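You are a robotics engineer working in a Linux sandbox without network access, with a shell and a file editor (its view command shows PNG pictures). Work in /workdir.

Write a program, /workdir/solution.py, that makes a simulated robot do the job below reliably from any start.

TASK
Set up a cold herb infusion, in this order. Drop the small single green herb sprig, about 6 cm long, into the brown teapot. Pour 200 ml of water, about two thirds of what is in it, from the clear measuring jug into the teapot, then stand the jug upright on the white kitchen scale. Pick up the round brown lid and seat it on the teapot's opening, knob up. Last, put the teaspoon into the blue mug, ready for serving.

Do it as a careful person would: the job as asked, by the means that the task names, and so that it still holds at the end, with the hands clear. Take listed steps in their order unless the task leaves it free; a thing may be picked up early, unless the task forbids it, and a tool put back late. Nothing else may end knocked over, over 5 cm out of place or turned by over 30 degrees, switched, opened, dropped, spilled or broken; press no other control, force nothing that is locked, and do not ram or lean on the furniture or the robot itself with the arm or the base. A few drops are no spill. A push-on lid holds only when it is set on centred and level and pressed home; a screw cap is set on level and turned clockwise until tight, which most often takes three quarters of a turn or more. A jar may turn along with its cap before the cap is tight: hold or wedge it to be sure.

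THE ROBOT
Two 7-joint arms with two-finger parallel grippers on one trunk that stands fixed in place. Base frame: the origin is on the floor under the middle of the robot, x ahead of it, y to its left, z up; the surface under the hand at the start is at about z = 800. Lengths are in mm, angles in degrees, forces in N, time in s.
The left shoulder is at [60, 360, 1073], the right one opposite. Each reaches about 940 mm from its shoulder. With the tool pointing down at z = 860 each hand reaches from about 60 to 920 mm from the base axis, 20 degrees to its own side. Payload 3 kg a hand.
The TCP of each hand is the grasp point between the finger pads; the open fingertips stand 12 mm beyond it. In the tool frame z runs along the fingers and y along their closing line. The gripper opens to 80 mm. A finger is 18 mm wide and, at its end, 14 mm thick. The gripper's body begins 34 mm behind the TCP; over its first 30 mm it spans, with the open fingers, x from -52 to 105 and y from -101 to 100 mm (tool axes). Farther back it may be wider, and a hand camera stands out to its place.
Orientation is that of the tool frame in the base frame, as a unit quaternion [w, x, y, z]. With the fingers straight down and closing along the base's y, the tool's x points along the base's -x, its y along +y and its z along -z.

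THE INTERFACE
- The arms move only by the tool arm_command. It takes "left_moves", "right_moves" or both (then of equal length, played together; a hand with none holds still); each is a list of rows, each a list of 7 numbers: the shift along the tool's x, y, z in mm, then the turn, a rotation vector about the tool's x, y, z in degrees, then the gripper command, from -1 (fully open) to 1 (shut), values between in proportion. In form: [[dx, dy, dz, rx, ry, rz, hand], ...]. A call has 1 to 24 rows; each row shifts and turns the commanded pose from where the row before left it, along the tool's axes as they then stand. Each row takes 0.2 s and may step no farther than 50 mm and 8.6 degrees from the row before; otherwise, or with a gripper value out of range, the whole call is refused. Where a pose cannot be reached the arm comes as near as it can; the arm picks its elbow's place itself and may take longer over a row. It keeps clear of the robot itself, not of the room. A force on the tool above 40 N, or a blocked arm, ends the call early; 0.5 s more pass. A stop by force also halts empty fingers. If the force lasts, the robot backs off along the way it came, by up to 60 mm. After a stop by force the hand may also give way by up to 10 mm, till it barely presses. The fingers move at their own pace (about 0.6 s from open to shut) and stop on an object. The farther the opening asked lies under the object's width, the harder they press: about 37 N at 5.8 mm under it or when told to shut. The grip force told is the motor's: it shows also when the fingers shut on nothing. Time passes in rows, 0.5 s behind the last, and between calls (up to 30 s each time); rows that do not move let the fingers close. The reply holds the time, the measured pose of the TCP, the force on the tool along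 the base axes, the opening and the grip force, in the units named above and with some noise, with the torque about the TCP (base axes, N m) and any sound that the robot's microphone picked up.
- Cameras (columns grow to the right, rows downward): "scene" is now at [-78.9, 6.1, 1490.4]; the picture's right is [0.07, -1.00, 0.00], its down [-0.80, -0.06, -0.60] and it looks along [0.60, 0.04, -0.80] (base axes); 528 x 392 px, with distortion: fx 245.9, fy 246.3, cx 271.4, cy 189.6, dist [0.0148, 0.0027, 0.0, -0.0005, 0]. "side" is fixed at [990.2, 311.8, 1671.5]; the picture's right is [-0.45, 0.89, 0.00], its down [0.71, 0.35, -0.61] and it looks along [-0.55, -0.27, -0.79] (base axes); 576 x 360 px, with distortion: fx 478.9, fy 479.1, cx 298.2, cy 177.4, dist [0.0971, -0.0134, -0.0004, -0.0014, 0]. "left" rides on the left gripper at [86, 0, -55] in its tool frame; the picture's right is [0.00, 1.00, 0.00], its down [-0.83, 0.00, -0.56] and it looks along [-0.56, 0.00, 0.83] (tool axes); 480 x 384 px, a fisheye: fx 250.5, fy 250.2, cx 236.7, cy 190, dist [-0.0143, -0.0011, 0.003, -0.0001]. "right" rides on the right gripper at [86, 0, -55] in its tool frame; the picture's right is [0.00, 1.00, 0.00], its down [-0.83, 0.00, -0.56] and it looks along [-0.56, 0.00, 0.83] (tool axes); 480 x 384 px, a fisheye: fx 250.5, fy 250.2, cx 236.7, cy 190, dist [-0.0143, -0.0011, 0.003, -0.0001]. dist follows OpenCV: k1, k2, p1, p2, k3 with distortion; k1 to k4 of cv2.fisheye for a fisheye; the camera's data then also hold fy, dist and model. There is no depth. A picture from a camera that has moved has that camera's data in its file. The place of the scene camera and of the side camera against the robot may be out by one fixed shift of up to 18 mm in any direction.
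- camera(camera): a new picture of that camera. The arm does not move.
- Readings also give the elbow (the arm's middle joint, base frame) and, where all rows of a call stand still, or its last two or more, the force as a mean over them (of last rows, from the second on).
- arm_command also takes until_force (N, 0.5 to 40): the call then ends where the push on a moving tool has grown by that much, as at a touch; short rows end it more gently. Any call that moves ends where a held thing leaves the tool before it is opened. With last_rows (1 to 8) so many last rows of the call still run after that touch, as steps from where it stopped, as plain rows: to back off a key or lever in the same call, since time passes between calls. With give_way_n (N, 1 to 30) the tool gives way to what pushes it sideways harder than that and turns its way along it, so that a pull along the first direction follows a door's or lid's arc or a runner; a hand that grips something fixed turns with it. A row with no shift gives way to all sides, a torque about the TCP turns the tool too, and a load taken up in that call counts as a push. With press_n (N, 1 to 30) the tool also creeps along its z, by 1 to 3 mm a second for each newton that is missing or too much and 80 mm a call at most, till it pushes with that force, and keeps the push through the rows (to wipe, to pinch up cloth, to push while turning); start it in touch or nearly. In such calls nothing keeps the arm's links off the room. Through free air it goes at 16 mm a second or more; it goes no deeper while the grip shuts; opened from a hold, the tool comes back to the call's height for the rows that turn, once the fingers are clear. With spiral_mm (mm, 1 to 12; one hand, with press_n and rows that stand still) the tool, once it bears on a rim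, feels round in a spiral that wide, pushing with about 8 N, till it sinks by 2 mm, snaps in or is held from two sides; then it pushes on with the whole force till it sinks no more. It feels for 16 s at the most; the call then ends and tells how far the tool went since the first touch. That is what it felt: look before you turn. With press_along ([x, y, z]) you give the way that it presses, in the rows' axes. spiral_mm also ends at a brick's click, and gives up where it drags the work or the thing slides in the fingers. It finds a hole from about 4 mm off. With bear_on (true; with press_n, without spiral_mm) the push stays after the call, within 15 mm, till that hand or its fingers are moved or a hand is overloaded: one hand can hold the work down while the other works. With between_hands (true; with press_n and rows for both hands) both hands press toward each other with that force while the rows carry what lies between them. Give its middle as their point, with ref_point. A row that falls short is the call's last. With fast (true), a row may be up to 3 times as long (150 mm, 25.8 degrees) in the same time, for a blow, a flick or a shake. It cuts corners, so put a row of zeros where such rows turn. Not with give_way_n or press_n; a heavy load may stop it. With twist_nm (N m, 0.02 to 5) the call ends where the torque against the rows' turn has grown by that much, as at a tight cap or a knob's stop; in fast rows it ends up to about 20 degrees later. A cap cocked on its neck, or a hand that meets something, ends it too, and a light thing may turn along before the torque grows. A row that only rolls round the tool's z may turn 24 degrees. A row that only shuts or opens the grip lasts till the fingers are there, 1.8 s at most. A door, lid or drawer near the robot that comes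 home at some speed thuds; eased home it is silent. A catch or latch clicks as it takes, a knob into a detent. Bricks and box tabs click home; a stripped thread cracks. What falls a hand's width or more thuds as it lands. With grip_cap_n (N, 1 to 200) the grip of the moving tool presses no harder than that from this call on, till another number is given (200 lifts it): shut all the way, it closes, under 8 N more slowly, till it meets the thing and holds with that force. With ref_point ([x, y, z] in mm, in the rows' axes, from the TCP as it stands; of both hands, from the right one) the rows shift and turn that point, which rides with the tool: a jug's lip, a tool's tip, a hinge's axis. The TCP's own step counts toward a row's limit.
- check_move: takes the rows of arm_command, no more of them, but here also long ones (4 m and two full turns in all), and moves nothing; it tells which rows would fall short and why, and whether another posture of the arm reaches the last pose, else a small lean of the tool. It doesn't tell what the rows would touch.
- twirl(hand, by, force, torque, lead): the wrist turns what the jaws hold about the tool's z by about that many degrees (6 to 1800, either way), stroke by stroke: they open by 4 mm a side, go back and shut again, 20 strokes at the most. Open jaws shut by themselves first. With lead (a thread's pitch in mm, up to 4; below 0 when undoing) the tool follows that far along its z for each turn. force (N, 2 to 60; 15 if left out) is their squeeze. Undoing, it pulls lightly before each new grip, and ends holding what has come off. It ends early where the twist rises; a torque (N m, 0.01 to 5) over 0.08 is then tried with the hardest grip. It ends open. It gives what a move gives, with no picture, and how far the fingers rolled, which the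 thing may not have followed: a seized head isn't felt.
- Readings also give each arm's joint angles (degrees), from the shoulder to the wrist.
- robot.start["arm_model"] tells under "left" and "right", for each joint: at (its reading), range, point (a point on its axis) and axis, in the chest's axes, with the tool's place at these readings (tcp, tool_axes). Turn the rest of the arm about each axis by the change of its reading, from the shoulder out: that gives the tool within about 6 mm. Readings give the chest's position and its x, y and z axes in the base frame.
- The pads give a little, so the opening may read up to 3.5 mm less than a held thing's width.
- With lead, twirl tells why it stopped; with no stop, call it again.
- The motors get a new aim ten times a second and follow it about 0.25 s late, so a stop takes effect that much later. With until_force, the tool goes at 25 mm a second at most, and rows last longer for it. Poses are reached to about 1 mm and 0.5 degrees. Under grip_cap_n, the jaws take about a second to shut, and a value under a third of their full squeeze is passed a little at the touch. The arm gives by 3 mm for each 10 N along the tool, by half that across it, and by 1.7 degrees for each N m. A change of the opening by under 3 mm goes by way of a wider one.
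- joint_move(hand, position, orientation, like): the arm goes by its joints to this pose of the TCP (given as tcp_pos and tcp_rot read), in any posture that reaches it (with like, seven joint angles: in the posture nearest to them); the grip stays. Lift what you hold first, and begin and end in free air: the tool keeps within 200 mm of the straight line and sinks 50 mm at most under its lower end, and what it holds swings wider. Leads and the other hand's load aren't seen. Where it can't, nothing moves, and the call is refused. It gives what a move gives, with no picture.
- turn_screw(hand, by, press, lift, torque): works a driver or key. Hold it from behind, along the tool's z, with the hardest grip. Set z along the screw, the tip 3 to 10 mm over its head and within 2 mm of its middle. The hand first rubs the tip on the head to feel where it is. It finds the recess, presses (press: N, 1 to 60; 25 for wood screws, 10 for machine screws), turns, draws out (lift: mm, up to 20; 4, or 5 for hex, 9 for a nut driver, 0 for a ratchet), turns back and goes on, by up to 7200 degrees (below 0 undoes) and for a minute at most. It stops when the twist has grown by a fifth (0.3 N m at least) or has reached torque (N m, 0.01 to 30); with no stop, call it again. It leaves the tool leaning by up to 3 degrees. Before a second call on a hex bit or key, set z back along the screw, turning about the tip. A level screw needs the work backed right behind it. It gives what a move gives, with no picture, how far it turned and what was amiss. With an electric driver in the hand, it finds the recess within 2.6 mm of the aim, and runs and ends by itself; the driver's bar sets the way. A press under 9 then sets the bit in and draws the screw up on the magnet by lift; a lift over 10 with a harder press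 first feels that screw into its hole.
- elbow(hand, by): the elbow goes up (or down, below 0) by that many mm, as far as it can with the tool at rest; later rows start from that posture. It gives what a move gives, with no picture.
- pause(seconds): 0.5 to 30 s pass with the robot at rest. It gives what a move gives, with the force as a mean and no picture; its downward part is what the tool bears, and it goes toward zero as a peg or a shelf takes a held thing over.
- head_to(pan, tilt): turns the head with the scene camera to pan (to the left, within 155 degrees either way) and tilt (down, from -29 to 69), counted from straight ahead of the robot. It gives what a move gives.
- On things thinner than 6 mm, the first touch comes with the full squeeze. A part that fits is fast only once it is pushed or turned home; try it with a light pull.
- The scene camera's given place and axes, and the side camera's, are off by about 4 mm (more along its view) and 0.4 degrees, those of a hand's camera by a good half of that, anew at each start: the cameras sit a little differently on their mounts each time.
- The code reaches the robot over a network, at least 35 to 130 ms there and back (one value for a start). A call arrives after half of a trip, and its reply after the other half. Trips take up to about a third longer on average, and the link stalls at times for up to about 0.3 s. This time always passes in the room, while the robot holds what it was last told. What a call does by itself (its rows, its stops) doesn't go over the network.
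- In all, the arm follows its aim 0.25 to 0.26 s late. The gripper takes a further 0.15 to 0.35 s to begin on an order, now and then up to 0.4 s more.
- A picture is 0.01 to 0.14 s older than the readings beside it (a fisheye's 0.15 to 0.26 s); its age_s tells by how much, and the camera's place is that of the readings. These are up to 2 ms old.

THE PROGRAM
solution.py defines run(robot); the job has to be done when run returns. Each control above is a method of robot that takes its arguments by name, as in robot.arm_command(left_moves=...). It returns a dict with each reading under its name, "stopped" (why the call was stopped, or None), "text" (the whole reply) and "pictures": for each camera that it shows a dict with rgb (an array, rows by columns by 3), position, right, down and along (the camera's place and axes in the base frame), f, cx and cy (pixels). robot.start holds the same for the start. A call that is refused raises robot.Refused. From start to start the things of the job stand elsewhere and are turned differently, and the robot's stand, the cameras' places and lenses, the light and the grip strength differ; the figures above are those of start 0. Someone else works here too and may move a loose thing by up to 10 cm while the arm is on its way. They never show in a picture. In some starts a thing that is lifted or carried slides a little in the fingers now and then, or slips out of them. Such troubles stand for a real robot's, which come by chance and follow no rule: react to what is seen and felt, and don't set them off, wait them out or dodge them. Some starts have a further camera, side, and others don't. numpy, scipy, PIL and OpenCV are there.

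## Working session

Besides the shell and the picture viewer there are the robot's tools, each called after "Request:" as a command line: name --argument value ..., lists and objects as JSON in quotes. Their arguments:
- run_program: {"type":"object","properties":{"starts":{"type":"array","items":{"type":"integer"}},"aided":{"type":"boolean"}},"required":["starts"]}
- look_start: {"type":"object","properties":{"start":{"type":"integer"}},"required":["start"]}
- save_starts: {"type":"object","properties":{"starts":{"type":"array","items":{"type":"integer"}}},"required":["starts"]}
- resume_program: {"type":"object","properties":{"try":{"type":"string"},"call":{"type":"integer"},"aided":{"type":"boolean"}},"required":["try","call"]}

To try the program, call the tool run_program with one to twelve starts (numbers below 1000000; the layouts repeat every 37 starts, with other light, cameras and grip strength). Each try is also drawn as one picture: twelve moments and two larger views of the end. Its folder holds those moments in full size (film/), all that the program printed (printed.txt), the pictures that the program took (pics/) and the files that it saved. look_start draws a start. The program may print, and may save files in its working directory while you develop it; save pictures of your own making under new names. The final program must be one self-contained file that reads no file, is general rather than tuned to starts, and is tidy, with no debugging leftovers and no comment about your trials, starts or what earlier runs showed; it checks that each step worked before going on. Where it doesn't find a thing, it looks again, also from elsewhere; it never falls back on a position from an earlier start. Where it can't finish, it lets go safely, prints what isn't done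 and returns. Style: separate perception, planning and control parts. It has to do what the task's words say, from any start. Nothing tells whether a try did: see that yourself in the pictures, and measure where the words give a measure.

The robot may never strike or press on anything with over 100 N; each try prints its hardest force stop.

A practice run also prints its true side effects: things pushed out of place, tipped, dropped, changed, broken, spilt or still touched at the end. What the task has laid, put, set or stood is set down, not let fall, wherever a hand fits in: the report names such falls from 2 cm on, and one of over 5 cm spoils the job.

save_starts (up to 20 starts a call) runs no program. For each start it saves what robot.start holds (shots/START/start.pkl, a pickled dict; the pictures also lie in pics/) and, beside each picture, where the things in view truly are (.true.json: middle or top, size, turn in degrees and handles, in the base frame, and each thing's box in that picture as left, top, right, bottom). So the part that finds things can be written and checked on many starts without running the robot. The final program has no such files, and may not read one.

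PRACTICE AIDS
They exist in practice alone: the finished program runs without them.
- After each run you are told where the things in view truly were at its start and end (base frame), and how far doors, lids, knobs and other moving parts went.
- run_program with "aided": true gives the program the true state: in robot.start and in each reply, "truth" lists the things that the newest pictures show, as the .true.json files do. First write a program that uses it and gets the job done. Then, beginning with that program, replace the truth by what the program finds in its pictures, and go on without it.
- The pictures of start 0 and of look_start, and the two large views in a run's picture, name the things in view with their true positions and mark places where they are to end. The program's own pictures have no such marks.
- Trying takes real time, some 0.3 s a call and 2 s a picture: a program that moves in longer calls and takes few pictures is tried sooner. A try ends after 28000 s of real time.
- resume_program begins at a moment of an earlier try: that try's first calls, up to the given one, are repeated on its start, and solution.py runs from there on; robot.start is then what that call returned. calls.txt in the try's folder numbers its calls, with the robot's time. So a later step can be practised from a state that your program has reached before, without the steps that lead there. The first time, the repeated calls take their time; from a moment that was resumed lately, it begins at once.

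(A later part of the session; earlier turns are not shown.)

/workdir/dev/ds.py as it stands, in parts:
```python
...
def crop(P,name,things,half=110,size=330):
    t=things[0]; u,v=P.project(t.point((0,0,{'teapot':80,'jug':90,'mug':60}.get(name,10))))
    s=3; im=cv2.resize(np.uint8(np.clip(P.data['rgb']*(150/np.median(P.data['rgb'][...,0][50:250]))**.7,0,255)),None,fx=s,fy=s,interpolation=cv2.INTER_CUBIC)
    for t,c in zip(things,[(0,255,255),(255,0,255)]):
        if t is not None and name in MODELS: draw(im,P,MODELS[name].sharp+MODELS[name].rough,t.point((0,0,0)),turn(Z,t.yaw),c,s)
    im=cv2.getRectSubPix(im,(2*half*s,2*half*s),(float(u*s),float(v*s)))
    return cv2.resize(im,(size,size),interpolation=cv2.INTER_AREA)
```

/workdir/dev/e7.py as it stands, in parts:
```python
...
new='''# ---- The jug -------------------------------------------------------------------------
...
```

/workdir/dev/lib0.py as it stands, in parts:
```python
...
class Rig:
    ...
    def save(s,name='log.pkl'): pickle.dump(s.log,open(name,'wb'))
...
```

View /workdir/runs/039_start201/film.png

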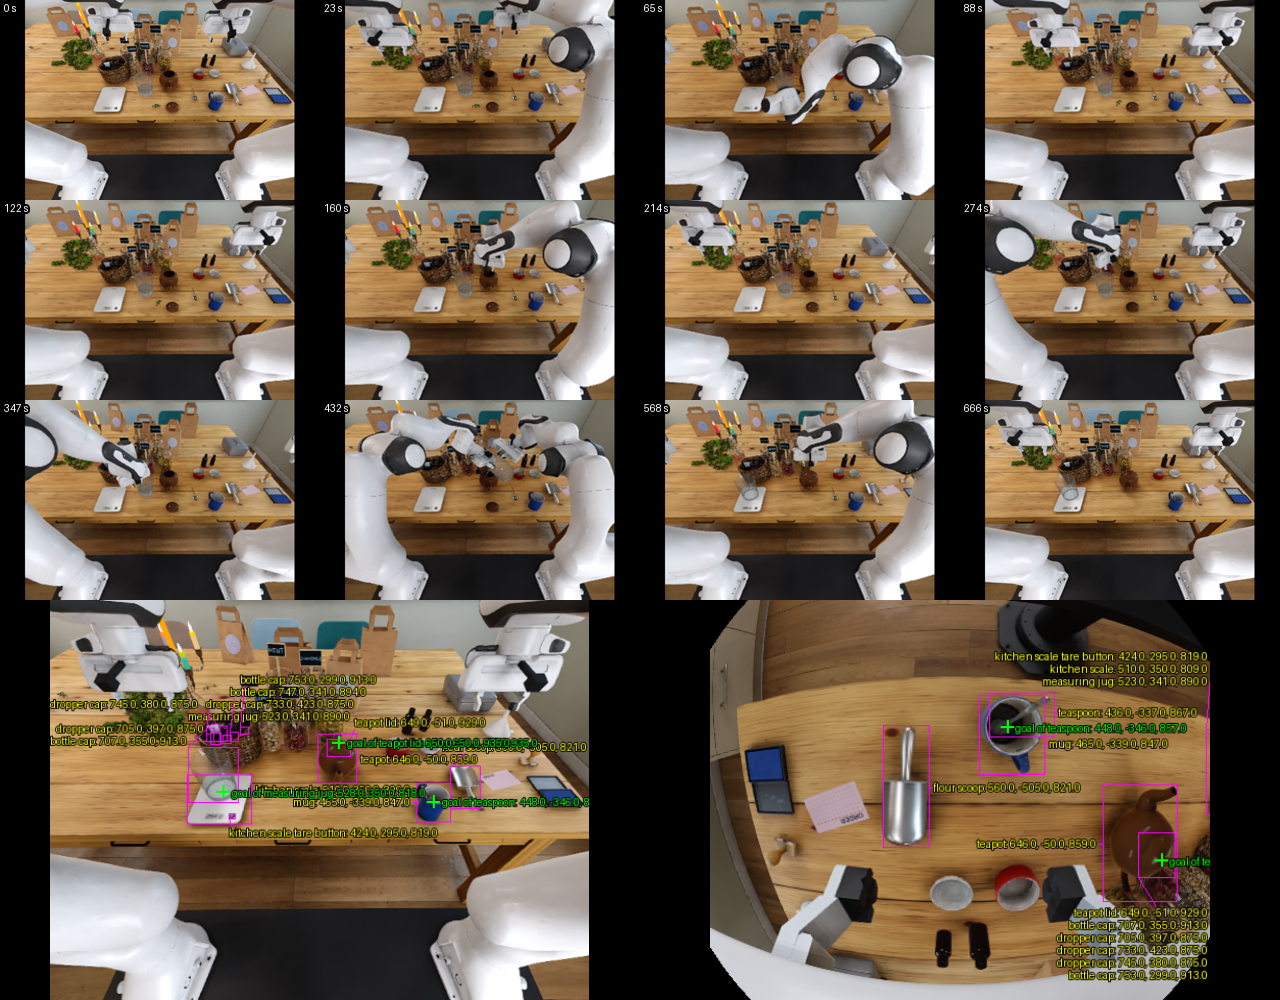

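```bash
cd /workdir; ls runs/039_start201 runs/039_start201/film; ls runs/039_start201/pics | wc -l; sed -n 420,900p solution.py
```

```text
runs/039_start201:
calls.txt
film
film.png
pics
printed.txt
solution.py

runs/039_start201/film:
00_0s.png
01_23s.png
02_65s.png
03_88s.png
04_122s.png
05_160s.png
06_214s.png
07_274s.png
08_347s.png
09_432s.png
10_568s.png
11_666s.png
170
        candidates = np.column_stack([places.reshape(-1, 2), np.tile(self.yaws, len(places))])
        return candidates[np.argmax(self.coarse(candidates))]

    def approach(self, start):
        return climb(self.coarse, start, (3, 3, self.turning), 6)[0]

    def settle(self, start):
        """The exact fit near start, and the share of its outlines that the pictures support."""
        best = climb(lambda candidates: self.fit(candidates, self.model.sharp, 1.0, 1.0),
                     self.approach(start), (1.5, 1.5, self.turning / 2), 12)[0]
        return Thing(*best), self.fit(best[None], self.model.sharp + self.model.rough, 1.2, 0.35)[0]

    def search(self, area):
        starts = []
        for blob in self.model.blobs:
            shifts = blob.radius / 5 * grid_points((-1, 0, 1), (-1, 0, 1), (0,))[:, None]
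            for middle in find_blobs(self.pictures, blob, area, int(np.clip(160 / blob.radius, 3, 10))):
                places = middle + (shifts - blob.along * heading(self.yaws))[..., :2]
                starts.append(self.approach(self.best_yaw(places)))
        if not starts:
            return None, 0.0
        best = np.array(starts)[np.argsort(-self.coarse(np.array(starts)))[:3]]
        fits = [self.settle(start) for start in best]
        fits.append(self.settle(self.best_yaw(np.tile(best[0, :2], (1, len(self.yaws), 1)))))
        return max(fits, key=lambda fit: fit[1])

    def find(self, area, near):
        """Like search, but a thing that is still near its last place keeps about its yaw, even if its handle
        is out of view."""
        thing, support = self.search(area)
        if near:
            tracked, its_support = self.settle(near[:3])
            if thing is None or its_support + 0.1 > support or tracked.distance_to(thing) < 8:
                return tracked, its_support
        return thing, support


def find_sprig(pictures, area):
    """The green patch that has the sprig's size and lies by itself."""
    for middle in find_blobs(pictures, Blob("green", 6, 26), area, 4):
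        points = area_grid(area_around(Thing(*middle), 70), 1.0, TABLE_Z + 6)
        green, places = top_view(pictures, "green", points), points[..., :2]
        for _ in range(3):
            inner = green * (np.linalg.norm(places - middle, axis=-1) < 40)
            middle = np.average(places, (0, 1), inner + 1e-9)
        spread, directions = np.linalg.eigh(np.cov(places.reshape(-1, 2).T, aweights=inner.ravel() + 1e-9))
        if 150 < inner.sum() < 1400 and green.sum() < 1.3 * inner.sum() and spread[0] < 11 ** 2:
            return Thing(*middle, np.degrees(np.arctan2(directions[1, 1], directions[0, 1])))
    return None


def locate(name, pictures, near=None):
    """Where a thing stands on the table, or None. With near, only that neighbourhood is searched."""
    area = area_around(near, 125) if near else WORK_AREA
    if name == "sprig":
        return find_sprig(pictures, area)
    fits = [Matcher(model, pictures).find(area, near) for model in (MODELS[name], *OTHER_LOOKS.get(name, ()))]
    thing, support = max(fits, key=lambda fit: fit[1])
    expected = near and thing and thing.distance_to(near) < 12
    return thing if support >= MODELS[name].least_support * (0.75 if expected else 1) else None


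# ---- Everything else on the table ----------------------------------------------------

def silhouettes(picture, things):
    mask = np.zeros(picture.colours[0].shape, np.uint8)
    for name, thing in things.items():
        for along, across, radius, height in BULK[name]:
            circle = (radius + 8) * heading(np.arange(0, 360, 30)) + (along, across, 0)
            corners = picture.project(thing.point(np.vstack([circle, circle + (height + 5) * Z])))
            cv2.fillConvexPoly(mask, cv2.convexHull(np.int32(corners)), 1)
    return mask > 0


class StereoPair:
    """The surfaces that two pictures from places side by side show, apart from the known things. Both are
    redrawn as if taken straight down, with their rows along the line between the two places."""

    FOCAL, SIZE, CENTRE = 240.0, 760, np.array([260, 380])

    def __init__(self, first, second, things):
        self.origin = first.position
        line = second.position - first.position
        base = np.linalg.norm(line)
        across = np.cross(line, Z) / np.linalg.norm(np.cross(line, Z))
        self.axes = np.float32([line / base, across, np.cross(line / base, across)])
        rows, columns = np.indices((self.SIZE, self.SIZE), np.int16)
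        rays = np.broadcast_arrays(columns - self.CENTRE[0], rows - self.CENTRE[1], self.FOCAL)
        rays = np.stack(rays, -1, dtype=np.float32) @ self.axes
        images, usable = zip(*(self.redraw(picture, rays, things) for picture in (first, second)))
        shift = self.match(images)
        shift[(shift < 4) | ~usable[0] | ~usable[1][rows, np.clip(columns - np.int16(shift), 0, columns)]] = np.nan
        # Most of what is seen is the table, which shows up any error in the two places.
        error = shift - base * rays[..., 2] / (TABLE_Z - self.origin[2])
        shift -= np.median(np.append(error[np.abs(error) < 3], 0))
        self.depth = np.float32(self.FOCAL * base / shift)
        self.points = (self.origin + rays * self.depth[..., None] / self.FOCAL)[np.isfinite(shift)]

    @staticmethod
    def redraw(picture, rays, things):
        layers = np.dstack([*picture.colours, np.float32(silhouettes(picture, things))])
        colours = picture.sample(layers, picture.position + rays)
        usable = ndimage.binary_erosion(np.isfinite(colours[..., 0]) & (colours[..., 3] == 0), iterations=3)
        levels = np.nan_to_num(colours[..., :3]) * np.float32([60, 120, 120]) + np.float32([170, 128, 100])
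        return np.uint8(np.clip(levels, 0, 255)), usable

    def match(self, images, strip=152, overlap=20):
        """Each pixel's shift between the two images, found in overlapping strips to save memory."""
        matcher = cv2.StereoSGBM_create(0, 96, 5, P1=600, P2=2400, disp12MaxDiff=1, uniquenessRatio=12,
                                        speckleWindowSize=60, speckleRange=1, mode=cv2.STEREO_SGBM_MODE_HH)
        parts = []
        for top in range(0, self.SIZE, strip):
            above = min(top, overlap)
            shifts = matcher.compute(*(image[top - above:top + strip + overlap] for image in images))
            parts.append(shifts[above:above + strip])
        return np.float32(np.vstack(parts)) / 16

    def depth_behind(self, points):
        """How far behind each point this pair sees a surface; NaN where it sees none."""
        seen = (points - self.origin) @ self.axes.T
        pixels = np.rint(seen[:, :2] * self.FOCAL / seen[:, 2:] + self.CENTRE).astype(int)
        column, row = np.clip(pixels, 0, self.SIZE - 1).T
        return self.depth[row, column] - seen[:, 2]


def column_distances(solid):
    """Each cell's distance, in cells, from the nearest of solid columns that rise from the lowest layer."""
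    squares = np.full(solid.shape, 100.0 ** 2, np.float32)
    for layer in np.flatnonzero(solid.any(axis=(0, 1))):
        beside = np.float32(ndimage.distance_transform_edt(~solid[..., layer]))
        above = np.arange(solid.shape[2] - layer, dtype=np.float32)
        np.minimum(squares[..., layer:], beside[..., None] ** 2 + above ** 2, out=squares[..., layer:])
    return np.sqrt(squares)


class Clutter:
    """Everything on the table that is not one of the known things, as solid columns up to the highest
    surface seen. A surface is dropped if other pairs see through it and none confirms it. Flat things
    only show in that the table is not bare wood there."""

    AREA, CELL, LOWEST, HIGHEST = (260.0, 1000.0, -680.0, 680.0), 5.0, 24.0, 290.0

    def __init__(self, pictures, things):
        pairs = [StereoPair(first, second, things) for first, second in zip(pictures[::2], pictures[1::2])]
        points = np.vstack([pair.points for pair in pairs])
        low, high = (*self.AREA[::2], TABLE_Z - 10), (*self.AREA[1::2], TABLE_Z + self.HIGHEST)
        points = points[((points > low) & (points < high)).all(1)]
        self.table_edge = np.percentile(points[points[:, 2] < TABLE_Z + 10, 0], 2)
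        points = points[points[:, 2] > TABLE_Z + self.LOWEST]
        behind = np.array([pair.depth_behind(points) for pair in pairs])
        points = points[((np.abs(behind) < 20).sum(0) > 1) | ~(behind > 20).any(0)]
        counts = np.zeros(self.cells(high + 150 * Z) + 1, np.float32)
        np.add.at(counts, tuple(self.cells(points).T), 1)
        surface = (counts > 0) & (ndimage.uniform_filter(counts, 3) * 27 > 15.5)
        solid = np.logical_or.accumulate(surface[..., ::-1], axis=2)[..., ::-1]
        footprint, square = solid[..., 0], np.ones((3, 3))      # lone patches too thin to stand are mismatches
        solid[~ndimage.binary_propagation(ndimage.binary_erosion(footprint, square), square, footprint)] = False
        self.field = (column_distances(solid) - 0.5) * self.CELL
        covered = top_view(pictures, "wood", area_grid(self.AREA, self.CELL, TABLE_Z)) < 0.5
        self.bare = ndimage.distance_transform_edt(~ndimage.binary_opening(covered, np.ones((4, 4)))) * self.CELL

    def cells(self, points):
        return np.rint((points - (*self.AREA[::2], TABLE_Z)) / self.CELL).astype(int)

    def bare_radius(self, spots):
        """How far the table is bare around each spot."""
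        return self.bare[tuple(self.cells(spots)[:, :2].T)]

    def distance(self, points):
        cells = self.cells(points)
        inside = np.clip(cells, 0, np.array(self.field.shape) - 1)
        beyond = np.linalg.norm(np.float32(cells - inside), axis=-1) * self.CELL
        return np.hypot(self.field[inside[..., 0], inside[..., 1], inside[..., 2]], beyond)


# ---- Things in the hand --------------------------------------------------------------

def held_fit(outlines, picture, hold, slips, blur, full):
    """How well the picture supports that the hand has the thing at each slip (n, 3) from the given hold."""
    axes = tool_axes(picture.pose) @ hold.axes.T
    places = picture.pose[:3] - (hold.place + slips) @ axes.T
    return outline_fit(outlines, [picture], places, np.tile(axes, (len(slips), 1, 1)), blur, full)


def lid_slip(picture, hold):
    """How far from the given hold the hand really has the lid; zero if the picture does not show it."""
    def fit(slips, blur=1.5, full=1.0):
        return held_fit(MODELS["lid"].sharp, picture, hold, slips, blur, full)

    slips = grid_points(range(-9, 10, 3), range(-6, 7, 3), range(-6, 7, 3))
    best = slips[np.argmax(fit(slips, 3.5, 0.5) - np.linalg.norm(slips, axis=1) / 1000)]
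    best = climb(fit, best, (1.5, 1.5, 1.5), 10)[0]
    return best if fit(best[None], 2.0, 0.35)[0] > 0.5 else np.zeros(3)


# ---- Results -------------------------------------------------------------------------

def mouth_points(pot):
    points = area_grid(area_around(pot, POT_MOUTH), 1.0, TABLE_Z + POT_HEIGHT)
    return points[np.hypot(points[..., 0] - pot.x, points[..., 1] - pot.y) < POT_MOUTH - 3][None]


def sprig_is_in(picture, pot):
    """In the dark of the brown teapot only the sprig is green."""
    smooth = cv2.GaussianBlur(np.float32(picture.data["rgb"]), (0, 0), 3) + 1
    red, green, blue = picture.sample(smooth, mouth_points(pot))[0].T
    return np.mean(green ** 2 > 1.7 * red * blue) > 0.01


def mouth_is_shut(picture, pot):
    """The mouth shows as brown glaze, with nothing of the dark inside."""
    light, glaze = (picture.sample(image, mouth_points(pot)) for image in (picture.colours[0], picture.shade("glaze")))
    return np.mean(light < -1.9) < 0.02 and np.mean(glaze > 0.2) > 0.7


def spoon_is_in(picture, mug):
    """The end of the handle shows beyond the mug's rim."""
    handle = tube("steel", [(45, 0, 4), (66, 0, 4.3)], 10)
    leans, azimuths = grid_points((24, 28, 32), np.arange(0, 360, 2), (0,))[:, :2].T
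    axes = Rotation.from_euler("yz", np.column_stack([leans - 90, azimuths]), degrees=True).as_matrix()
    middles = mug.point((0, 0, 66)) + 12.5 * heading(azimuths)
    free_handle = np.abs(wrap(azimuths - mug.yaw)) > 18
    return outline_fit([handle], [picture], middles, axes, 1.2, 0.35)[free_handle].max() > 0.52


DIGIT_PITCH, DIGIT_WIDTH, DIGIT_HEIGHT, DISPLAY_STEP = 11.0, 9.8, 14.0, 0.5


def digit_template(digit):
    font = cv2.FONT_HERSHEY_COMPLEX if digit in (1, 3) else cv2.FONT_HERSHEY_SIMPLEX    # the nearer shape
    sheet = cv2.putText(np.zeros((200, 200), np.uint8), str(digit), (30, 160), font, 5, 255, 20)
    left, top, width, height = cv2.boundingRect(sheet)
    size = (round(DIGIT_WIDTH / DISPLAY_STEP), round(DIGIT_HEIGHT / DISPLAY_STEP))
    glyph = cv2.resize(np.float32(sheet[top:top + height, left:left + width]), size, interpolation=cv2.INTER_AREA)
    return cv2.GaussianBlur(np.pad(glyph, ((4, 4), (1, 1))), (0, 0), 1.5)


def read_scale(picture, scale):
    """The three-figure weight on the display in grams, or None."""
    along, across = np.meshgrid(np.arange(-66, -100, -DISPLAY_STEP), np.arange(35, -20, -DISPLAY_STEP), indexing="ij")
    display = scale.point(np.dstack([along, across, np.full_like(along, SCALE_HEIGHT)]))
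    ink = np.nan_to_num(-picture.sample(np.float32(picture.data["rgb"]).mean(2), display))
    matches = np.array([cv2.matchTemplate(ink, digit_template(digit), cv2.TM_CCOEFF_NORMED) for digit in range(10)])
    matches = ndimage.maximum_filter(matches, (1, 1, 3))
    pitch = round(DIGIT_PITCH / DISPLAY_STEP)
    places = np.array([matches[..., k * pitch:matches.shape[2] - (2 - k) * pitch] for k in range(3)])
    fits = places.max(1).min(0)
    row, column = np.unravel_index(np.argmax(places.max(1).sum(0)), fits.shape)
    return int(places[:, :, row, column].argmax(1) @ (100, 10, 1)) if fits[row, column] > 0.68 else None


# ======================================================================================
# Planning
# ======================================================================================

TRAVEL_Z = TABLE_Z + 200        # TCP height at which the fingers pass over all of the job's things
ELBOW_STRAIGHT = 27.0           # reading of the fourth joint at full stretch
GOOD_MARGIN, LEAST_MARGIN = 18.0, 2.0   # distance from the joint limits
DEXTERITY_DEGREES = 500.0       # turns the arm's manipulability into such a distance
TIP_GAP = 2.2                   # the fingertips close this far above the table


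class Chain:
    """Kinematics of one arm. Like the robot, it follows a path with the least joint motion."""

    def __init__(self, model, chest, chest_axes):
        self.zero = np.array(model["at"])
        self.limits = np.array(model["range"])
        self.limits[3, 0] = ELBOW_STRAIGHT
        self.points = np.array(model["point"]) @ chest_axes + chest
        axes = np.array(model["axis"]) @ chest_axes
        self.axes = axes / np.linalg.norm(axes, axis=1, keepdims=True)
        self.tcp = np.array(model["tcp"]) @ chest_axes + chest
        self.tool = (np.array(model["tool_axes"]) @ chest_axes).T

    def forward(self, joints):
        """TCP position, tool axes and each joint's point and axis, for postures (n, 7)."""
        rotation, shift = np.tile(np.eye(3), (len(joints), 1, 1)), np.zeros((len(joints), 3))
        points, axes = [], []
        for point, axis, angle in zip(self.points, self.axes, (joints - self.zero).T):
            points.append(rotation @ point + shift)
            axes.append(rotation @ axis)
            rotation = rotation @ Rotation.from_rotvec(angle[:, None] * axis, degrees=True).as_matrix()
            shift = points[-1] - rotation @ point
        return rotation @ self.tcp + shift, rotation @ self.tool, np.stack(points, 1), np.stack(axes, 1)

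    def follow(self, joints, poses):
        """Tracks paths (n, m, 7). Returns each path's least distance from a joint limit or a singular
        posture (negative if it is out of reach), the joints' points at every pose, and the last postures."""
        joints = np.tile(np.asarray(joints, float), (len(poses), 1))
        margin, trace = np.full(len(poses), np.inf), []
        for goal, goal_axes in zip(poses[..., :3].swapaxes(0, 1), tool_axes(poses).swapaxes(0, 1)):
            for _ in range(3):
                tcp, tool, points, axes = self.forward(joints)
                twist = Rotation.from_matrix(goal_axes @ tool.swapaxes(1, 2)).as_rotvec()
                error = np.hstack([(goal - tcp) / 1000, twist])
                jacobian = np.concatenate([np.cross(axes, (tcp[:, None] - points) / 1000), axes], 2)
                gram = jacobian.swapaxes(1, 2) @ jacobian + 1e-4 * np.eye(6)
                step = (jacobian @ np.linalg.solve(gram, error[..., None]))[..., 0]
                joints += np.clip(np.degrees(step), -25, 25)
            room = np.minimum(joints - self.limits[:, 0], self.limits[:, 1] - joints).min(1)
            room = np.minimum(room, DEXTERITY_DEGREES * np.sqrt(np.linalg.det(gram)))
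            missed = np.linalg.norm(goal - tcp, axis=1)
            margin = np.minimum(margin, np.where(missed > 10, np.minimum(room, -missed), room))
            trace.append(points)
        return margin, np.stack(trace, 1), joints


HAND_BODY = np.vstack([
    grid_points((-21, 0, 21), np.linspace(-101, 101, 15), (-35,)),
    grid_points((-27, 27), np.linspace(-103, 103, 11), (-68,)),
    grid_points((-32, 32), np.linspace(-104, 104, 9), (-110,)),
    grid_points((-18, 0, 18), (-103, 103), (-50, -68, -88, -110)),
    grid_points((-52,), (-18, 0, 18), (-46, -82)),
    grid_points((55,), (0,), (-78,)),
    grid_points((76, 94, 110), (-18, 0, 18), (-52, -80)),
    *[48 * heading(np.arange(0, 360, 45)) + z * Z for z in (-140, -165, -190, -215, -240)],
])
JUG_BODY = np.vstack([
    *[np.interp(z, (0, JUG_HEIGHT), (JUG_FOOT, JUG_RIM)) * heading(np.arange(0, 360, 20)) + z * Z
      for z in np.linspace(0, JUG_HEIGHT, 6)],
    25 * heading(np.arange(0, 360, 45)),
    [JUG_LIP, (0, 0, 0), (100, 0, 30), (101, 0, 55), (101, 0, 80), (101, 0, 105), (100, 0, 130)],
])


def finger_points(opening):
    return np.vstack([grid_points((-9, 9), (-opening / 2 - out, opening / 2 + out), (z,))
                      for out, z in ((14, FINGERTIP), (17, -6), (27, -25))])


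class Obstacles:
    """Distances to the known things and to the clutter."""

    def __init__(self, things, clutter, without=()):
        self.clutter = clutter
        self.cylinders = [(*thing.point((along, across, height)), radius)
                          for name, thing in things.items() if name not in without
                          for along, across, radius, height in BULK[name]]

    def distance(self, points):
        points = points.astype(np.float32)
        nearest = self.clutter.distance(points)
        for x, y, top, radius in np.float32(self.cylinders):
            beside = np.hypot(points[..., 0] - x, points[..., 1] - y) - radius
            above = points[..., 2] - top
            apart = np.hypot(np.maximum(beside, 0), np.maximum(above, 0))
            nearest = np.minimum(nearest, apart + np.minimum(np.maximum(beside, above), 0))
        return nearest

    def clearance(self, poses, points):
        """Least distance of points that ride with the tool, (k, 3) or (n, k, 3), on paths (n, m, 7)."""
        points = np.broadcast_to(points, (len(poses), *np.shape(points)[-2:]))
        least = []
        for batch in np.array_split(np.arange(len(poses)), 1 + len(poses) // 40):
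            placed = points[batch, None] @ tool_axes(poses[batch]).swapaxes(-1, -2) + poses[batch, :, None, :3]
            least.append(self.distance(placed).min(axis=(1, 2)))
        return np.concatenate(least)


Rating = namedtuple("Rating", "margin clearance")


def rate(arm, paths, obstacles, opening):
    """Joint margin and clearance of the arm on each path (n, keys, 7), starting where it is now. A path that
    is out of reach has no clearance."""
    paths = np.asarray(paths)
    poses = subdivide(np.concatenate([np.tile(arm.aim, (len(paths), 1, 1)), paths], 1), 60, 20)
    margin, joints, _ = arm.chain.follow(arm.joints, poses)
    clearance = np.full(len(paths), -np.inf)
    ok = margin >= LEAST_MARGIN
    if ok.any():
        poses, wrist, elbow = poses[ok], joints[ok][:, :, 5], joints[ok][:, :, 3]
        forearm = np.stack([wrist + share * (elbow - wrist) for share in (0, 0.25, 0.5)], 2)
        lowest = (poses[..., 2:3] + tool_axes(poses)[..., 2, :] @ HAND_BODY.T).min(axis=(1, 2))
        clearance[ok] = np.min([obstacles.clearance(poses, np.vstack([HAND_BODY, finger_points(opening)])),
                                obstacles.distance(forearm).min(axis=(1, 2)) - 80,
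                                2 * (lowest - TABLE_Z)], axis=0)
    return Rating(margin, clearance)


def rate_with_load(arm, paths, obstacles, opening, holds, body, carried):
    """Like rate, also for the held thing's body between the keys given by the slice carried."""
    paths = np.array(paths)
    margin, clearance = rate(arm, paths, obstacles, opening)
    ok = np.isfinite(clearance)
    if ok.any():
        points = np.array([(body - hold.place) @ hold.axes for hold in holds])[ok]
        room = obstacles.clearance(subdivide(paths[ok, carried], 30, 15), points)
        clearance[ok] = np.minimum(clearance[ok], 2 * room)     # a load is meant to come close to its goal
    return Rating(margin, clearance)


def merit(rating, good_clearance):
    """At most 2, for a path with plenty of room; it falls ever faster as room runs out."""
    shortfall = (np.clip(1 - rating.margin / GOOD_MARGIN, 0, None) ** 2 / 2
                 + np.clip(1 - rating.clearance / good_clearance, 0, None) ** 2 * 2)
    return 2 - shortfall


def best_of(options, merits, rating):
    """The option of most merit among those that are in reach and touch nothing, or None."""
    merits = np.where(rating.clearance > 0, merits, -np.inf)
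    return options[np.argmax(merits)] if np.isfinite(merits.max()) else None


def spins_like(spin, period=360):
    """All spins that equal the given one, up to the period, and that a wrist might reach."""
    return np.arange((spin + 290) % period - 290, 290, period)


def held_pose(place, axes, hold, near_spin):
    """Tool pose that puts a held thing at place with the given axes."""
    tool = axes @ hold.axes
    return make_pose(place + axes @ hold.place, spin_of(tool, near_spin), tool)


# ---- Looking -------------------------------------------------------------------------

def viewpoint(target, distance, spin):
    """Pose from which the hand camera sees the target from nearly above, in the free middle of its picture."""
    axes = turn(Z, spin) @ turn(Y, 12) @ DOWN
    sight = turn(Z, spin) @ turn(Y, -8) @ -Z
    return make_pose(target - distance * sight - axes @ HAND_CAMERA, spin, axes)


def table_lookout(thing, spin):
    return viewpoint(thing.point((0, 0, 0)), 290, spin)


def jug_lookout(jug, spin):
    return viewpoint(jug.point((0, 0, 100)), 265, spin)


def pot_lookout(pot, spin, beyond=52.0):
    """Pose from which the camera sees the whole mouth; the hand stands beyond it by enough to look past the lid."""
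    return make_pose(np.array([pot.x, pot.y, TRAVEL_Z + 15]) + beyond * heading(spin), spin)


def mug_lookout(mug, spin):
    """Pose from which the camera sees the mug beside the held spoon."""
    return make_pose(np.array([mug.x, mug.y, TRAVEL_Z + 50]) + 45 * heading(spin) + 85 * heading(spin + 90), spin)


def rim_lookout(mug, spin):
    return viewpoint(mug.point((0, 0, MUG_HEIGHT)), 260, spin)


def display_lookout(scale, spin):
    return viewpoint(scale.point(DISPLAY_MIDDLE), 270, spin)


def plan_spin(arm, obstacles, path, near, unlike=None):
    """The spin with which the arm has most room on path(spin); preferably near one spin and unlike another."""
    spins = np.arange(-180, 181, 15)
    rating = rate(arm, [path(spin) for spin in spins], obstacles, arm.opening if arm.load else arm.asked_opening)
    merits = merit(rating, 40) - np.abs(spins - near) / 3000
    if unlike is not None:
        merits -= 0.5 * (np.abs(wrap(spins - unlike)) < 60)
    return best_of(spins, merits, rating)


# ---- Grasping and setting aside ------------------------------------------------------

Grasp = namedtuple("Grasp", "arm pose opening merit clearance")


def from_above(pose):
    return [at_height(pose, TRAVEL_Z + 30), at_height(pose, TRAVEL_Z - 20), pose]


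def low_grip(spot, pitch, spin, gap):
    """Tool pose with the fingertips astride a spot of the table, leaning by pitch about their closing line."""
    axes = turn(Z, spin) @ turn(Y, pitch) @ DOWN
    depth = -(finger_points(0) @ axes[2]).min()
    return make_pose(spot - 8 * axes[:, 2] * (1, 1, 0) + (depth + gap) * Z, spin, axes)


def best_grasp(arms, obstacles, options, opening, good_clearance=22.0):
    """The best of the options (pose, penalty) for any of the arms, approached from above."""
    paths = np.array([from_above(pose) for pose, _ in options])
```

```bash
cd /workdir; python3 -c "
import glob
from PIL import Image, ImageDraw
ims=[]
for s in range(201,211):
    f=sorted(glob.glob(f'runs/039_start{s}/film/11_*.png'))[0]
    im=Image.open(f).convert('RGB'); w,h=im.size
    c=im.crop((int(w*.2),int(h*.25),int(w*.85),int(h*.66))).resize((686,321),Image.LANCZOS)
    ImageDraw.Draw(c).text((4,4),str(s),fill=(255,255,0))
    ims.append(c)
S=Image.new('RGB',(686*2,321*5))
for i,c in enumerate(ims): S.paste(c,(686*(i%2),321*(i//2)))
S.save('/tmp/ends039.png')
"
```

```text
(no output)
```

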